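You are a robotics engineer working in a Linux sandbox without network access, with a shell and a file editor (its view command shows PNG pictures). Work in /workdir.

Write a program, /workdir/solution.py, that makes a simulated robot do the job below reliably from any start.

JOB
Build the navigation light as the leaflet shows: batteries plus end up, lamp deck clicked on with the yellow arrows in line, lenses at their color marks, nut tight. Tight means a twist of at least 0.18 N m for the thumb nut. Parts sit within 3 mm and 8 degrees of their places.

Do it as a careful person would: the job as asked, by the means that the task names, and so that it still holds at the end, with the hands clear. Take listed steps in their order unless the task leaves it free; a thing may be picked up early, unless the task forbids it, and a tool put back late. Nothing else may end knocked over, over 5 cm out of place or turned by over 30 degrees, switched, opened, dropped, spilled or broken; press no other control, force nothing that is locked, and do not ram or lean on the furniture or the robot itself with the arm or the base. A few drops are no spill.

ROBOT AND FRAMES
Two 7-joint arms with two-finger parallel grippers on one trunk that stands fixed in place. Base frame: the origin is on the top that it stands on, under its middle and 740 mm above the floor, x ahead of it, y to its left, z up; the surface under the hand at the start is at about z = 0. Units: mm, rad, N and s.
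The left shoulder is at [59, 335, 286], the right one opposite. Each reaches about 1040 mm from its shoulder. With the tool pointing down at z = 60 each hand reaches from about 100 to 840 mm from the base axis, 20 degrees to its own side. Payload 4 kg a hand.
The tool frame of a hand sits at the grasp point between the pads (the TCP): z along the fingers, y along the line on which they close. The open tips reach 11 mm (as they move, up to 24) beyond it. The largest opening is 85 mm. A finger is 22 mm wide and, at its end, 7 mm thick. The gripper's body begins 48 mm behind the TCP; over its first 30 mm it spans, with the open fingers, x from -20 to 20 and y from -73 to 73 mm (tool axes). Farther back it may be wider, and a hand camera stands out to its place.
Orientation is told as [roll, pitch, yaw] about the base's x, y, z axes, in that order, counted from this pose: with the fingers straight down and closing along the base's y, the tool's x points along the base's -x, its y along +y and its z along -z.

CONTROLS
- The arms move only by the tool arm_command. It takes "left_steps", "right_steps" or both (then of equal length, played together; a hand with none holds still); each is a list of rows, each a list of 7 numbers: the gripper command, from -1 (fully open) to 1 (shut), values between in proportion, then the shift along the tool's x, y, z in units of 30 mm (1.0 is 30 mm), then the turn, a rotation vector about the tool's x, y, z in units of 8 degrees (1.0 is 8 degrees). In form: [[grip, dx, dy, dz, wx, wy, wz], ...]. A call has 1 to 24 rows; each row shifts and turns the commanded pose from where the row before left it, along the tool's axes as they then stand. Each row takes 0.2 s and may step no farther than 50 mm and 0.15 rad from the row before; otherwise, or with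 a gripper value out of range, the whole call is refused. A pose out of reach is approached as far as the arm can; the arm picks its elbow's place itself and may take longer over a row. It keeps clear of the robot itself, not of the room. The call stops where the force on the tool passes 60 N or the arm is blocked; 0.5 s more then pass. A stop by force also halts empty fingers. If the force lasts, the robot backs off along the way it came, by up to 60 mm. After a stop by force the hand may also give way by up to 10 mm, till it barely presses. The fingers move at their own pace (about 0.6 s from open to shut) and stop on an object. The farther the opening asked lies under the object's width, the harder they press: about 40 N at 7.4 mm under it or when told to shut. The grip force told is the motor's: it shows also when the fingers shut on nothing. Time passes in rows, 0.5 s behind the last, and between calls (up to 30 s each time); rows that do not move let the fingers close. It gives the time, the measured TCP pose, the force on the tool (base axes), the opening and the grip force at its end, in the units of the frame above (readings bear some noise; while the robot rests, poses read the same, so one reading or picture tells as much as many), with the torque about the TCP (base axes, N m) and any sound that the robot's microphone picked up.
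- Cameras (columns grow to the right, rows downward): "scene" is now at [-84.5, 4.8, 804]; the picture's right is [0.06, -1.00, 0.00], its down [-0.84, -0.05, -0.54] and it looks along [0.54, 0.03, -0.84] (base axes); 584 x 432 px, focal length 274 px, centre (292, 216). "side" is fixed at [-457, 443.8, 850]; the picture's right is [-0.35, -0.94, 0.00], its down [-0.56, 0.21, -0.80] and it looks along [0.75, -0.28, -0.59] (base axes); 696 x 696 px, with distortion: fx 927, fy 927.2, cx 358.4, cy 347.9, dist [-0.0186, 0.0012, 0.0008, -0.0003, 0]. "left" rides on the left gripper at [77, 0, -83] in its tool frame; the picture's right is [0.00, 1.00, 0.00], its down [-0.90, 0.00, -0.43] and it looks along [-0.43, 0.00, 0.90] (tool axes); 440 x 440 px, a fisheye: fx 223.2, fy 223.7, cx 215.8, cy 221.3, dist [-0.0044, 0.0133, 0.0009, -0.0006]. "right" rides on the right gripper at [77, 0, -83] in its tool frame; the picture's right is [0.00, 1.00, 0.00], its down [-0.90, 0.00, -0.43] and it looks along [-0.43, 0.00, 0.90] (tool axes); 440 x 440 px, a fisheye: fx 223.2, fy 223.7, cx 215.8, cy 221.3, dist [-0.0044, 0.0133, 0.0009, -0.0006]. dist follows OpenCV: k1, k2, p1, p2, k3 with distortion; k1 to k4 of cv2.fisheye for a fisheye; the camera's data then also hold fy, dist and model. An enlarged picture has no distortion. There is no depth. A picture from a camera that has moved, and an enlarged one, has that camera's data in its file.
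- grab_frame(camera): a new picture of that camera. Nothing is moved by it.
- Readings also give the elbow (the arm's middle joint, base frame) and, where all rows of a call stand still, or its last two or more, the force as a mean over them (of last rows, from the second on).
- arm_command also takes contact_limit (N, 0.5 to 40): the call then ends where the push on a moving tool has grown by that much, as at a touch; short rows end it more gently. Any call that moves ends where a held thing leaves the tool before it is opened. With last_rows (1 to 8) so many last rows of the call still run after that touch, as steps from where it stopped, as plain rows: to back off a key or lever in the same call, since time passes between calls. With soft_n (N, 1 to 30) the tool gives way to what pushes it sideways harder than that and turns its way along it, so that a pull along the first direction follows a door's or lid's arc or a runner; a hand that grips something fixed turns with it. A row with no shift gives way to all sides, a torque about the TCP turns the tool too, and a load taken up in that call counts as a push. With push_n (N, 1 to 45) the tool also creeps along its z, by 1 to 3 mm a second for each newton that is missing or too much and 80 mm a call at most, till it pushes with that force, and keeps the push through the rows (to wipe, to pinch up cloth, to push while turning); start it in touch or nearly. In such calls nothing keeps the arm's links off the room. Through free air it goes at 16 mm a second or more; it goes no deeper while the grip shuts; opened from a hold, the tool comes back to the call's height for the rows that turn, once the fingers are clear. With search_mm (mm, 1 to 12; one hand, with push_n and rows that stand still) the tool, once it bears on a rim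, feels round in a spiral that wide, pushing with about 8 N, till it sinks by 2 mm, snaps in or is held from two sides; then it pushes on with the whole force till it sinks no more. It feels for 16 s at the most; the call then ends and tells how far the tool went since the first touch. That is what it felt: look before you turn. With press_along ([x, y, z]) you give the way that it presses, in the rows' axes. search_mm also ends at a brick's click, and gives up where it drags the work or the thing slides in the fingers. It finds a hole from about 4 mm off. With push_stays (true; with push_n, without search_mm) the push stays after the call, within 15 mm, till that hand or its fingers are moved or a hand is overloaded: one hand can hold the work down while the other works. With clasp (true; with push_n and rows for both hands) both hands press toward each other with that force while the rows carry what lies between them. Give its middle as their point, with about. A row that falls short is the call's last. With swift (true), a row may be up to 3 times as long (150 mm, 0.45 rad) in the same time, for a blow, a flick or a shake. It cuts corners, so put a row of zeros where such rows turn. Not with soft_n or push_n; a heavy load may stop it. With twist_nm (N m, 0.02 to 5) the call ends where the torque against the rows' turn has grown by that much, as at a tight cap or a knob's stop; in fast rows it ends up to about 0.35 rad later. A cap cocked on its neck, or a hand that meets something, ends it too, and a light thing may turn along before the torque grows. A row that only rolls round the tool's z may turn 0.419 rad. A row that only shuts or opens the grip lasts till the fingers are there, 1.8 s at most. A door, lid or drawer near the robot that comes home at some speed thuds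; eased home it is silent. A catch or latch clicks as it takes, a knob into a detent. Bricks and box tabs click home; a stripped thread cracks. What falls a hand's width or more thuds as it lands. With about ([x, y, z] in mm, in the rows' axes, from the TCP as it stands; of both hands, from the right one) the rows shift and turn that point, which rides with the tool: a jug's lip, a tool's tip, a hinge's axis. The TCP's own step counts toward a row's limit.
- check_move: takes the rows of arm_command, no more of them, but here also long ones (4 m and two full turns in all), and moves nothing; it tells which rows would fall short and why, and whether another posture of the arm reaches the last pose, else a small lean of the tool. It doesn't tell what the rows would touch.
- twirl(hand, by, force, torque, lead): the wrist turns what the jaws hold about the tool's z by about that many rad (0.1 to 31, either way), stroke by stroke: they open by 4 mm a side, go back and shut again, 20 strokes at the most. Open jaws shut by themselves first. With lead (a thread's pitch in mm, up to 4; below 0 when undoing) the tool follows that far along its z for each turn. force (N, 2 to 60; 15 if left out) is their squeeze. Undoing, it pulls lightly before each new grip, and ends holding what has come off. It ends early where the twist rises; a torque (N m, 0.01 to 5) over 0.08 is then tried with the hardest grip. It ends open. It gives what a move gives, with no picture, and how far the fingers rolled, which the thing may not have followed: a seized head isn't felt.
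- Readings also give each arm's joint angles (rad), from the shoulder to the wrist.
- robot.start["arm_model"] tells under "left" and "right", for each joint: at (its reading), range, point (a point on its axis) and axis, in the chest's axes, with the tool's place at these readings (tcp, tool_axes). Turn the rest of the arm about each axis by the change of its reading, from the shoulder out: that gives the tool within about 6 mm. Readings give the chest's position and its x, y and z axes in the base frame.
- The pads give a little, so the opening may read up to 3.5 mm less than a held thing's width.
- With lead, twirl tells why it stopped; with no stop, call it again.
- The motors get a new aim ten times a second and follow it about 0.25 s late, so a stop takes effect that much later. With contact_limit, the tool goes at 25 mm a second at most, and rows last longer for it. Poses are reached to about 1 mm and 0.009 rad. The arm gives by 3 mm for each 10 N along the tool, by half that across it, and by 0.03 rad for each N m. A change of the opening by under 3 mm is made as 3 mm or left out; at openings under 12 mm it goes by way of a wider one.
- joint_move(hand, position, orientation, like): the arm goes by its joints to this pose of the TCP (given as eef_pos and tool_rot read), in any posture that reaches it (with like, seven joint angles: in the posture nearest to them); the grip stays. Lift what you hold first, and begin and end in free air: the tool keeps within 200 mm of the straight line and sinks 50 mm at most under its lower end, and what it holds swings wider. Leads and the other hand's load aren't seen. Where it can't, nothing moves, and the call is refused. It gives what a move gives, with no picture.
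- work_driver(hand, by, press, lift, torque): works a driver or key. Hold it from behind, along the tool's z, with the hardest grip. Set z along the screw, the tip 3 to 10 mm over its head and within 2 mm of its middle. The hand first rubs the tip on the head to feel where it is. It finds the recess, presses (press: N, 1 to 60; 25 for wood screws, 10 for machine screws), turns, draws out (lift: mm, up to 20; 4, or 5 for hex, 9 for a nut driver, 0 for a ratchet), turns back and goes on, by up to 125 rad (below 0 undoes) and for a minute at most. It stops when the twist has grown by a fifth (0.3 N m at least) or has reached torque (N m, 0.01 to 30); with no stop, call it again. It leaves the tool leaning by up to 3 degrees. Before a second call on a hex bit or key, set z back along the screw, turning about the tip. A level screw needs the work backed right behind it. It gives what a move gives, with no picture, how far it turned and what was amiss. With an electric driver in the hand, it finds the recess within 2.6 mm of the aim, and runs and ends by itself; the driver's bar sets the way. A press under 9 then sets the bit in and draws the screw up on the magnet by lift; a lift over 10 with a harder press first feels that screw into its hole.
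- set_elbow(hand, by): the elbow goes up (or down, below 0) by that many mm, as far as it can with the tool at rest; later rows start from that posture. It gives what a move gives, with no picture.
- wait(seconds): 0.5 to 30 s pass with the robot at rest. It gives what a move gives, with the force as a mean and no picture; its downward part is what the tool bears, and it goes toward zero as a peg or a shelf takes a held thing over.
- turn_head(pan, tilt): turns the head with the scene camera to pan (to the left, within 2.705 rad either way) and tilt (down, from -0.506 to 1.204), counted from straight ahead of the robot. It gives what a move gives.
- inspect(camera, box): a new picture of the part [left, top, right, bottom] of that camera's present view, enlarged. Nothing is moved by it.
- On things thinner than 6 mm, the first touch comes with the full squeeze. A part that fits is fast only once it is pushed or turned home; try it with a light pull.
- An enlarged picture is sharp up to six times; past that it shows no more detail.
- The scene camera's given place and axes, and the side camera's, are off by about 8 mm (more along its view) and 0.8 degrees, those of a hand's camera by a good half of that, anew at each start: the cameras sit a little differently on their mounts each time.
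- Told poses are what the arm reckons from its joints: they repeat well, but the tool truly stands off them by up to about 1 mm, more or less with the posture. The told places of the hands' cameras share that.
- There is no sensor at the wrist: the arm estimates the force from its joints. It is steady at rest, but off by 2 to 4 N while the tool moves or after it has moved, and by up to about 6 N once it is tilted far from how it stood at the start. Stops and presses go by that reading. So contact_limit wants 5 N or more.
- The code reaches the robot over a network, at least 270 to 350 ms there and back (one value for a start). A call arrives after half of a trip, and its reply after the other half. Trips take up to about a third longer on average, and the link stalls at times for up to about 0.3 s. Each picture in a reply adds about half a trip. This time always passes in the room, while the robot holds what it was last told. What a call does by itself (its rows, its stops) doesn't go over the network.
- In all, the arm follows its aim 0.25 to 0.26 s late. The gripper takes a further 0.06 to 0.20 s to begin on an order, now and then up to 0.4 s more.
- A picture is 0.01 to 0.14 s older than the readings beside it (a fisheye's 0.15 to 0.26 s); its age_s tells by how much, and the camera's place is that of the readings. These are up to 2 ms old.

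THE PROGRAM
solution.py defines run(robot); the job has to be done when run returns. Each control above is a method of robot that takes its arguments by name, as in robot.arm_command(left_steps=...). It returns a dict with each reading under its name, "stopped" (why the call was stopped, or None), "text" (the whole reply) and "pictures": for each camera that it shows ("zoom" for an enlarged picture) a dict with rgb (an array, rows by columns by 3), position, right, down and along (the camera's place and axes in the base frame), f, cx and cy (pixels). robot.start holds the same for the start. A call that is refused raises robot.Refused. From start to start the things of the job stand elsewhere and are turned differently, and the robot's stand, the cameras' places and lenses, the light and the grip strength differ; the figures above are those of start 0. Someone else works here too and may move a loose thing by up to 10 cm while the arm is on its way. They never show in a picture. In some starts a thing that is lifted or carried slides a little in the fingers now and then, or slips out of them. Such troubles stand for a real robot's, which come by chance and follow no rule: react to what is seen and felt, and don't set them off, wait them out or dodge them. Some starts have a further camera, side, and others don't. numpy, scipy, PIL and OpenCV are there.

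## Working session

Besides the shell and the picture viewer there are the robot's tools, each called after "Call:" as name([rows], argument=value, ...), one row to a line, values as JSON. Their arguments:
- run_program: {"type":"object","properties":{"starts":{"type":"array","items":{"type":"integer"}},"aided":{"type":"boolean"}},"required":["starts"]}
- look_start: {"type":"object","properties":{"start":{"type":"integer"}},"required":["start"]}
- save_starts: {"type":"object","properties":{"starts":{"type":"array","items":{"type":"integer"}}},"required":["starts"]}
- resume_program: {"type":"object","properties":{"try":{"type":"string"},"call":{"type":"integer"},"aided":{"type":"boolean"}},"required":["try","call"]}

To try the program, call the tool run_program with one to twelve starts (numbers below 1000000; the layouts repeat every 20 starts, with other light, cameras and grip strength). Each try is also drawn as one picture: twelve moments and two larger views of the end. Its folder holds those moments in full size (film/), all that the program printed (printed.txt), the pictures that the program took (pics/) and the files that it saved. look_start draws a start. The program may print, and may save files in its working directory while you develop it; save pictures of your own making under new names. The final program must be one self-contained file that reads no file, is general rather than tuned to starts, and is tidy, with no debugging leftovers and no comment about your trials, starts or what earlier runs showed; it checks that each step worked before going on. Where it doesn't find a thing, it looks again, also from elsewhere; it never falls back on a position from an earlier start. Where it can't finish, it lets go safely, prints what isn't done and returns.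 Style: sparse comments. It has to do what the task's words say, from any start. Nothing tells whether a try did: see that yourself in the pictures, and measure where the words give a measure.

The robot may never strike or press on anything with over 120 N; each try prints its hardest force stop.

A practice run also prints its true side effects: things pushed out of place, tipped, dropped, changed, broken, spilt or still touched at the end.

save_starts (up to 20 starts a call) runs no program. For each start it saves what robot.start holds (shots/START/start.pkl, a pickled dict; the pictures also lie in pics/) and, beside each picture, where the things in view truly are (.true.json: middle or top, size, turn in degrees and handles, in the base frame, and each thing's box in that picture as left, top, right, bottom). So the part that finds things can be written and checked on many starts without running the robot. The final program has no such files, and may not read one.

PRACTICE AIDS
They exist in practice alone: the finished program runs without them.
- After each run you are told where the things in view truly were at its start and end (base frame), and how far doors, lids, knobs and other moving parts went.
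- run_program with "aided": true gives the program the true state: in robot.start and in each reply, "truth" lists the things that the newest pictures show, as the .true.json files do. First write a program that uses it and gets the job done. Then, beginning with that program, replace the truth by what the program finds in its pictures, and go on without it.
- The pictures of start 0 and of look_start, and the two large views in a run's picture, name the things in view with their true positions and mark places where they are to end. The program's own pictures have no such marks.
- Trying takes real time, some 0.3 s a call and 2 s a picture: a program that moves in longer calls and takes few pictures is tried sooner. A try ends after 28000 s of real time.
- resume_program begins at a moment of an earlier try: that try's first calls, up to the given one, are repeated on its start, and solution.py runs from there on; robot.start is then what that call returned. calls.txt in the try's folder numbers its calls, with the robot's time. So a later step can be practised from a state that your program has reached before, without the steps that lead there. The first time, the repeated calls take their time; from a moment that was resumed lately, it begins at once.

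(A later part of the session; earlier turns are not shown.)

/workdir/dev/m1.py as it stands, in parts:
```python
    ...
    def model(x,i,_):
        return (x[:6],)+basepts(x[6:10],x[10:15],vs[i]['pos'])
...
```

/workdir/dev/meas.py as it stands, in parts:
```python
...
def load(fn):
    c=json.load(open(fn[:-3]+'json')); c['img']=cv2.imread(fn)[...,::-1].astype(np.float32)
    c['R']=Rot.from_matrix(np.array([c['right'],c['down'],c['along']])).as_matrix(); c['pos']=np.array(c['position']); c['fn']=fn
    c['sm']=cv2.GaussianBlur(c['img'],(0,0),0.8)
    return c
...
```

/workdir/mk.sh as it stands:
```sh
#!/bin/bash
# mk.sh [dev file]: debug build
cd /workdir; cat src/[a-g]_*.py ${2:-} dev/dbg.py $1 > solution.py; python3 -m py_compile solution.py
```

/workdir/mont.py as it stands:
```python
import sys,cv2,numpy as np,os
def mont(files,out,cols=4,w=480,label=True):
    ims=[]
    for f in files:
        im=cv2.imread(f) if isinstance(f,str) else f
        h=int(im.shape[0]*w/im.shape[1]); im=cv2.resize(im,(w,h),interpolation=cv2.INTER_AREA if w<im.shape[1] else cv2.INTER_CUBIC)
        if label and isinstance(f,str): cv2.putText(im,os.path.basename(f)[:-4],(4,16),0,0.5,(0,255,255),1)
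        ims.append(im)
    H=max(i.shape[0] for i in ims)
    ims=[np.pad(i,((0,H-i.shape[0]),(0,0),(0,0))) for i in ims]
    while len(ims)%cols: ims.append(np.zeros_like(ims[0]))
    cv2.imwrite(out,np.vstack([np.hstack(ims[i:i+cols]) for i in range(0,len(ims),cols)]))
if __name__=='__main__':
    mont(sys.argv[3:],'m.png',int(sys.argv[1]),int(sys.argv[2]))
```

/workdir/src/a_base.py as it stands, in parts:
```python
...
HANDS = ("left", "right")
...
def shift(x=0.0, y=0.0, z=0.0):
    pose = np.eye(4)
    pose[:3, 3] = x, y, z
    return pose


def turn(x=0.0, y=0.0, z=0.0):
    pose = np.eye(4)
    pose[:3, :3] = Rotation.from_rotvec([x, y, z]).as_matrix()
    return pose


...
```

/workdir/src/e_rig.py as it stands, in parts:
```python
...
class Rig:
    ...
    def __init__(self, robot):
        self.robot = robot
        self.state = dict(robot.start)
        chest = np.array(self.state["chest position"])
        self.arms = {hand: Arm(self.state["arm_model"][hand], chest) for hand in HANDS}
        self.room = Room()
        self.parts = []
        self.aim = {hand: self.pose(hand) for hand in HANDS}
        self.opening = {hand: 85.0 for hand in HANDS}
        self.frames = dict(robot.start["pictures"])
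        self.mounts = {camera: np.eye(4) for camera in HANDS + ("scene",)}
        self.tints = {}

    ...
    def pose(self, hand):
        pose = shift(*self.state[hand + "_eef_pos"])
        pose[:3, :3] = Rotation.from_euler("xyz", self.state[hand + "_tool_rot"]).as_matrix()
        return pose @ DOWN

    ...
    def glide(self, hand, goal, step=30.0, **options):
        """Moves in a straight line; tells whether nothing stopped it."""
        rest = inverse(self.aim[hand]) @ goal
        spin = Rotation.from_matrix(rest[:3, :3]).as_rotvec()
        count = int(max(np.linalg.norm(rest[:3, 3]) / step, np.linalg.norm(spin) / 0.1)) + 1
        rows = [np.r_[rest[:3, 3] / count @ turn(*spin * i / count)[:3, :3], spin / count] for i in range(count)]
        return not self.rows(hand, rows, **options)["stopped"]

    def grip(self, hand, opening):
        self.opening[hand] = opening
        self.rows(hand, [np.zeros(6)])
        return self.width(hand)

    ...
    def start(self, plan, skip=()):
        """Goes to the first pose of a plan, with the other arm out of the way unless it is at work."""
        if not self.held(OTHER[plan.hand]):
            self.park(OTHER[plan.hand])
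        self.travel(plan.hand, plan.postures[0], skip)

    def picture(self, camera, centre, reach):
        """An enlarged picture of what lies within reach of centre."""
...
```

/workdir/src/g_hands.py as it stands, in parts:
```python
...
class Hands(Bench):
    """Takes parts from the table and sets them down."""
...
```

View /workdir/m.png

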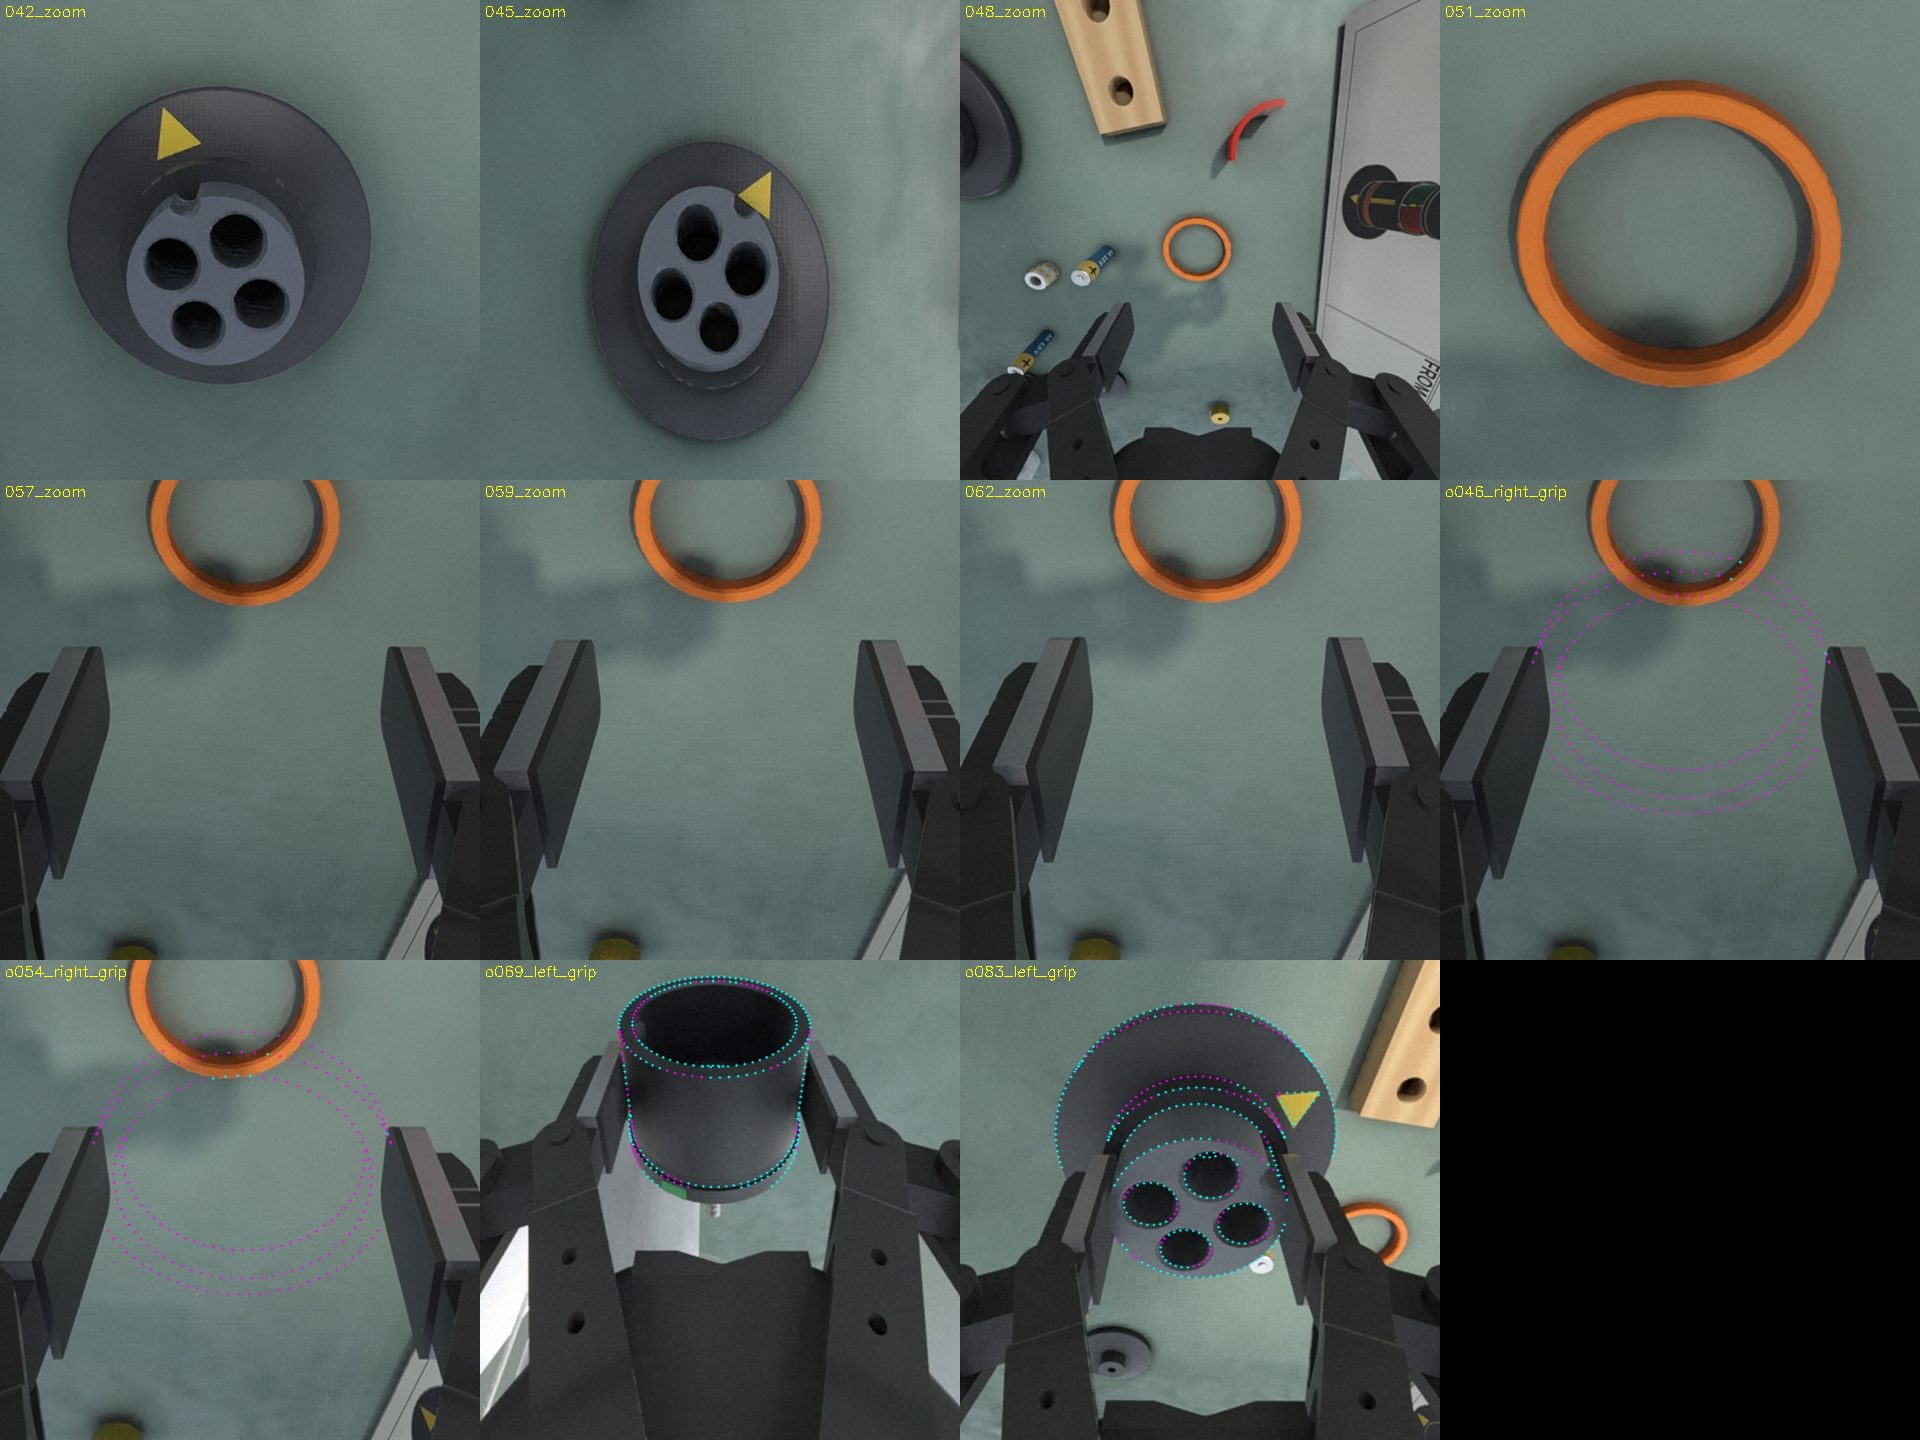

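```bash
cd /workdir; cat > dev/x10.py <<'E'


def run(robot):
    warnings.simplefilter('ignore')
    b=Hands(robot); h='right'
    for k in HANDS: b.aim[k]=b.pose(k)
    b.frames=dict(right=dict(rgb=np.zeros((440,440,3)),f=223.2,cx=215.8,cy=221.3))
    b.mounts[h]=shift(3.15,-4.63,-3.71)@turn(-.01184,.00049,.00012)
    T=b.pose(h); C=np.array([444.1,-13.1,4])
    b.opening[h]=58
    for w in (56,54,51,47):
        b.grip(h,w); b.picture(h,C,45)
    b.grip(h,54); b.glide(h,shift(z=40)@T,step=15); b.picture(h,C+(0,0,40),45); b.glide(h,T,step=10)
    b.grip(h,75); b.glide(h,shift(z=40)@T); b.picture(h,C,45)
    W=shift(z=5.1)@T@shift(y=26.8)
    b.grip(h,22); b.glide(h,shift(z=30)@W); b.glide(h,W,step=6,contact_limit=8)
    b.grip(h,0); b.picture(h,C,45); b.glide(h,shift(z=40)@W,step=15); b.picture(h,C+(0,0,40),45)
E
sed -i 's/self.arms = {hand: Arm(self.state\["arm_model"\]\[hand\], chest) for hand in HANDS}/self.arms = {hand: Arm(self.state["arm_model"][hand], chest) for hand in HANDS}/' src/e_rig.py
python3 - <<'E'
import pickle
d=pickle.load(open('/workdir/shots/2/start.pkl','rb')); print(d.keys())
open('/workdir/dev/model.py','w').write('\nMODEL='+repr(d['arm_model'])+'\n')
E
sed -i "s/    b=Hands(robot); h='right'/    robot.start.setdefault('arm_model',MODEL); robot.start.setdefault('pictures',{}); b=Hands(robot); h='right'/" dev/x10.py; ./mk.sh dev/x10.py dev/model.py
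```

```text
dict_keys(['stopped', 'text', 'clock', 'left_eef_pos', 'left_tool_rot', 'left_ft_force', 'left_torque', 'left_grip_width', 'left_grip_force', 'left_joint angles', 'left_elbow', 'right_eef_pos', 'right_tool_rot', 'right_ft_force', 'right_torque', 'right_grip_width', 'right_grip_force', 'right_joint angles', 'right_elbow', 'chest position', 'chest axes', 'head pan, tilt', 'pictures', 'arm_model'])
```

Call:
resume_program(try="013_start2", call=44, aided=true)

```text
start 2: the program ran to its end; ended at 114 s after 22 calls; force stops 0; side effects: nl seal is still touched; picture: runs/014_start2/film.png
truly, at the start (base frame, mm): light base middle [284.0, 115.0, 22.0], turned -40.0 degrees; battery middle [271.0, 216.0, 25.0], turned -79.0 degrees; battery middle [543.0, 392.0, 25.0], turned -130.0 degrees; battery middle [360.0, -2.0, 25.0], turned -171.0 degrees; battery middle [255.0, -87.0, 25.0], turned 13.0 degrees; seal ring middle [444.0, -13.0, 4.0], turned 73.0 degrees; lamp ring middle [296.0, -11.0, 10.0], turned -86.0 degrees; lens segment middle [496.0, 74.0, 18.0], turned 127.0 degrees; lens segment middle [530.0, 224.0, 18.0], turned 38.0 degrees; lens segment middle [490.0, 291.0, 18.0], turned -69.0 degrees; lid middle [285.0, -175.0, 8.0], turned 19.0 degrees; lamp deck middle [167.0, -182.0, 32.0], turned -36.0 degrees; thumb nut middle [426.0, -258.0, 8.0], turned -48.0 degrees; cell block middle [420.0, 168.0, 9.0], turned -90.0 degrees; navigation light leaflet middle [651.0, -92.0, 133.0], turned -92.0 degrees
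truly, at the end (base frame, mm): light base middle [284.0, 115.0, 22.0], turned -40.0 degrees; battery middle [271.0, 216.0, 25.0], turned -79.0 degrees; battery middle [543.0, 392.0, 25.0], turned -130.0 degrees; battery middle [360.0, -2.0, 25.0], turned -171.0 degrees; battery middle [255.0, -87.0, 25.0], turned 13.0 degrees; seal ring middle [444.0, -13.0, 44.0], turned 73.0 degrees; lamp ring middle [296.0, -11.0, 10.0], turned -86.0 degrees; lens segment middle [496.0, 74.0, 18.0], turned 127.0 degrees; lens segment middle [530.0, 224.0, 18.0], turned 38.0 degrees; lens segment middle [490.0, 291.0, 18.0], turned -69.0 degrees; lid middle [285.0, -175.0, 8.0], turned 19.0 degrees; lamp deck middle [167.0, -182.0, 32.0], turned -36.0 degrees; thumb nut middle [426.0, -258.0, 8.0], turned -48.0 degrees; cell block middle [420.0, 168.0, 9.0], turned -90.0 degrees; navigation light leaflet middle [651.0, -92.0, 133.0], turned -92.0 degrees
```

```bash
cd /workdir; R=runs/014_start2; cat $R/log.txt | cut -c1-220; python3 mont.py 4 480 $(ls $R/pics/*zoom.png | tail -8)
```

```text
  #1 [90.4] arm_c r  p[443.9, -12.9, 20.1] r[0.004, 0.0, -1.396] F[0.9, -1.1, 1.5] Tz0.22 w55.8/0.8  
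  #3 [92.6] arm_c r  p[444.0, -12.7, 20.7] r[0.002, 0.0, -1.396] F[0.7, -0.5, 0.5] Tz0.16 w54.1/1.0  
  #5 [94.3] arm_c r  p[443.7, -12.7, 21.1] r[0.0, 0.0, -1.396] F[0.1, 0.1, 0.9] Tz0.02 w51.7/1.4  
  #7 [96.0] arm_c r  p[444.0, -12.6, 21.8] r[0.002, 0.0, -1.396] F[0.1, -0.3, 5.4] Tz0.15 w46.2/2.0  
  #9 [97.7] arm_c r  p[444.8, -12.8, 20.3] r[0.0, 0.0, -1.396] F[0.4, -0.6, 1.1] Tz0.2 w54.7/1.0  
  #10 [99.1] arm_c r  p[444.4, -12.4, 59.9] r[0.002, 0.0, -1.396] F[0.2, 0.5, 0.2] Tz0.28 w54.4/0.0  
  #12 [101.4] arm_c r  p[445.6, -12.7, 27.9] r[0.0, 0.002, -1.396] F[-1.5, -3.2, 15.7] Tz0.36 w55.1/3.6  
  #13 [103.5] arm_c r  p[445.4, -12.8, 28.2] r[0.0, 0.0, -1.396] F[1.0, 0.1, 0.0] Tz0.15 w75.1/0.0  
  #14 [104.7] arm_c r  p[443.4, -13.2, 52.1] r[0.009, -0.002, -1.396] F[-0.3, 0.0, -1.2] Tz-0.12 w75.1/0.1  
  #16 [106.7] arm_c r  p[442.9, -13.0, 51.7] r[0.009, -0.002, -1.396] F[-0.4, -0.1, -1.2] Tz-0.11 w22.4/0.1  
  #17 [107.7] arm_c r  p[470.6, -8.5, 54.8] r[0.0, 0.0, -1.395] F[1.1, -0.3, -0.1] Tz0.39 w22.4/0.1  
  #18 [109.8] arm_c r {'contact_limit': 8} p[470.2, -8.2, 24.5] r[0.003, 0.0, -1.395] F[0.4, -0.6, 0.1] Tz0.22 w22.4/0.1  
  #19 [111.2] arm_c r  p[470.1, -8.3, 24.6] r[0.003, 0.0, -1.395] F[0.4, -0.7, 0.2] Tz0.22 w6.8/42.2  
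  #21 [113.0] arm_c r  p[470.9, -8.4, 65.3] r[0.003, 0.002, -1.395] F[0.6, -1.7, -1.3] Tz0.05 w6.8/42.4  
```

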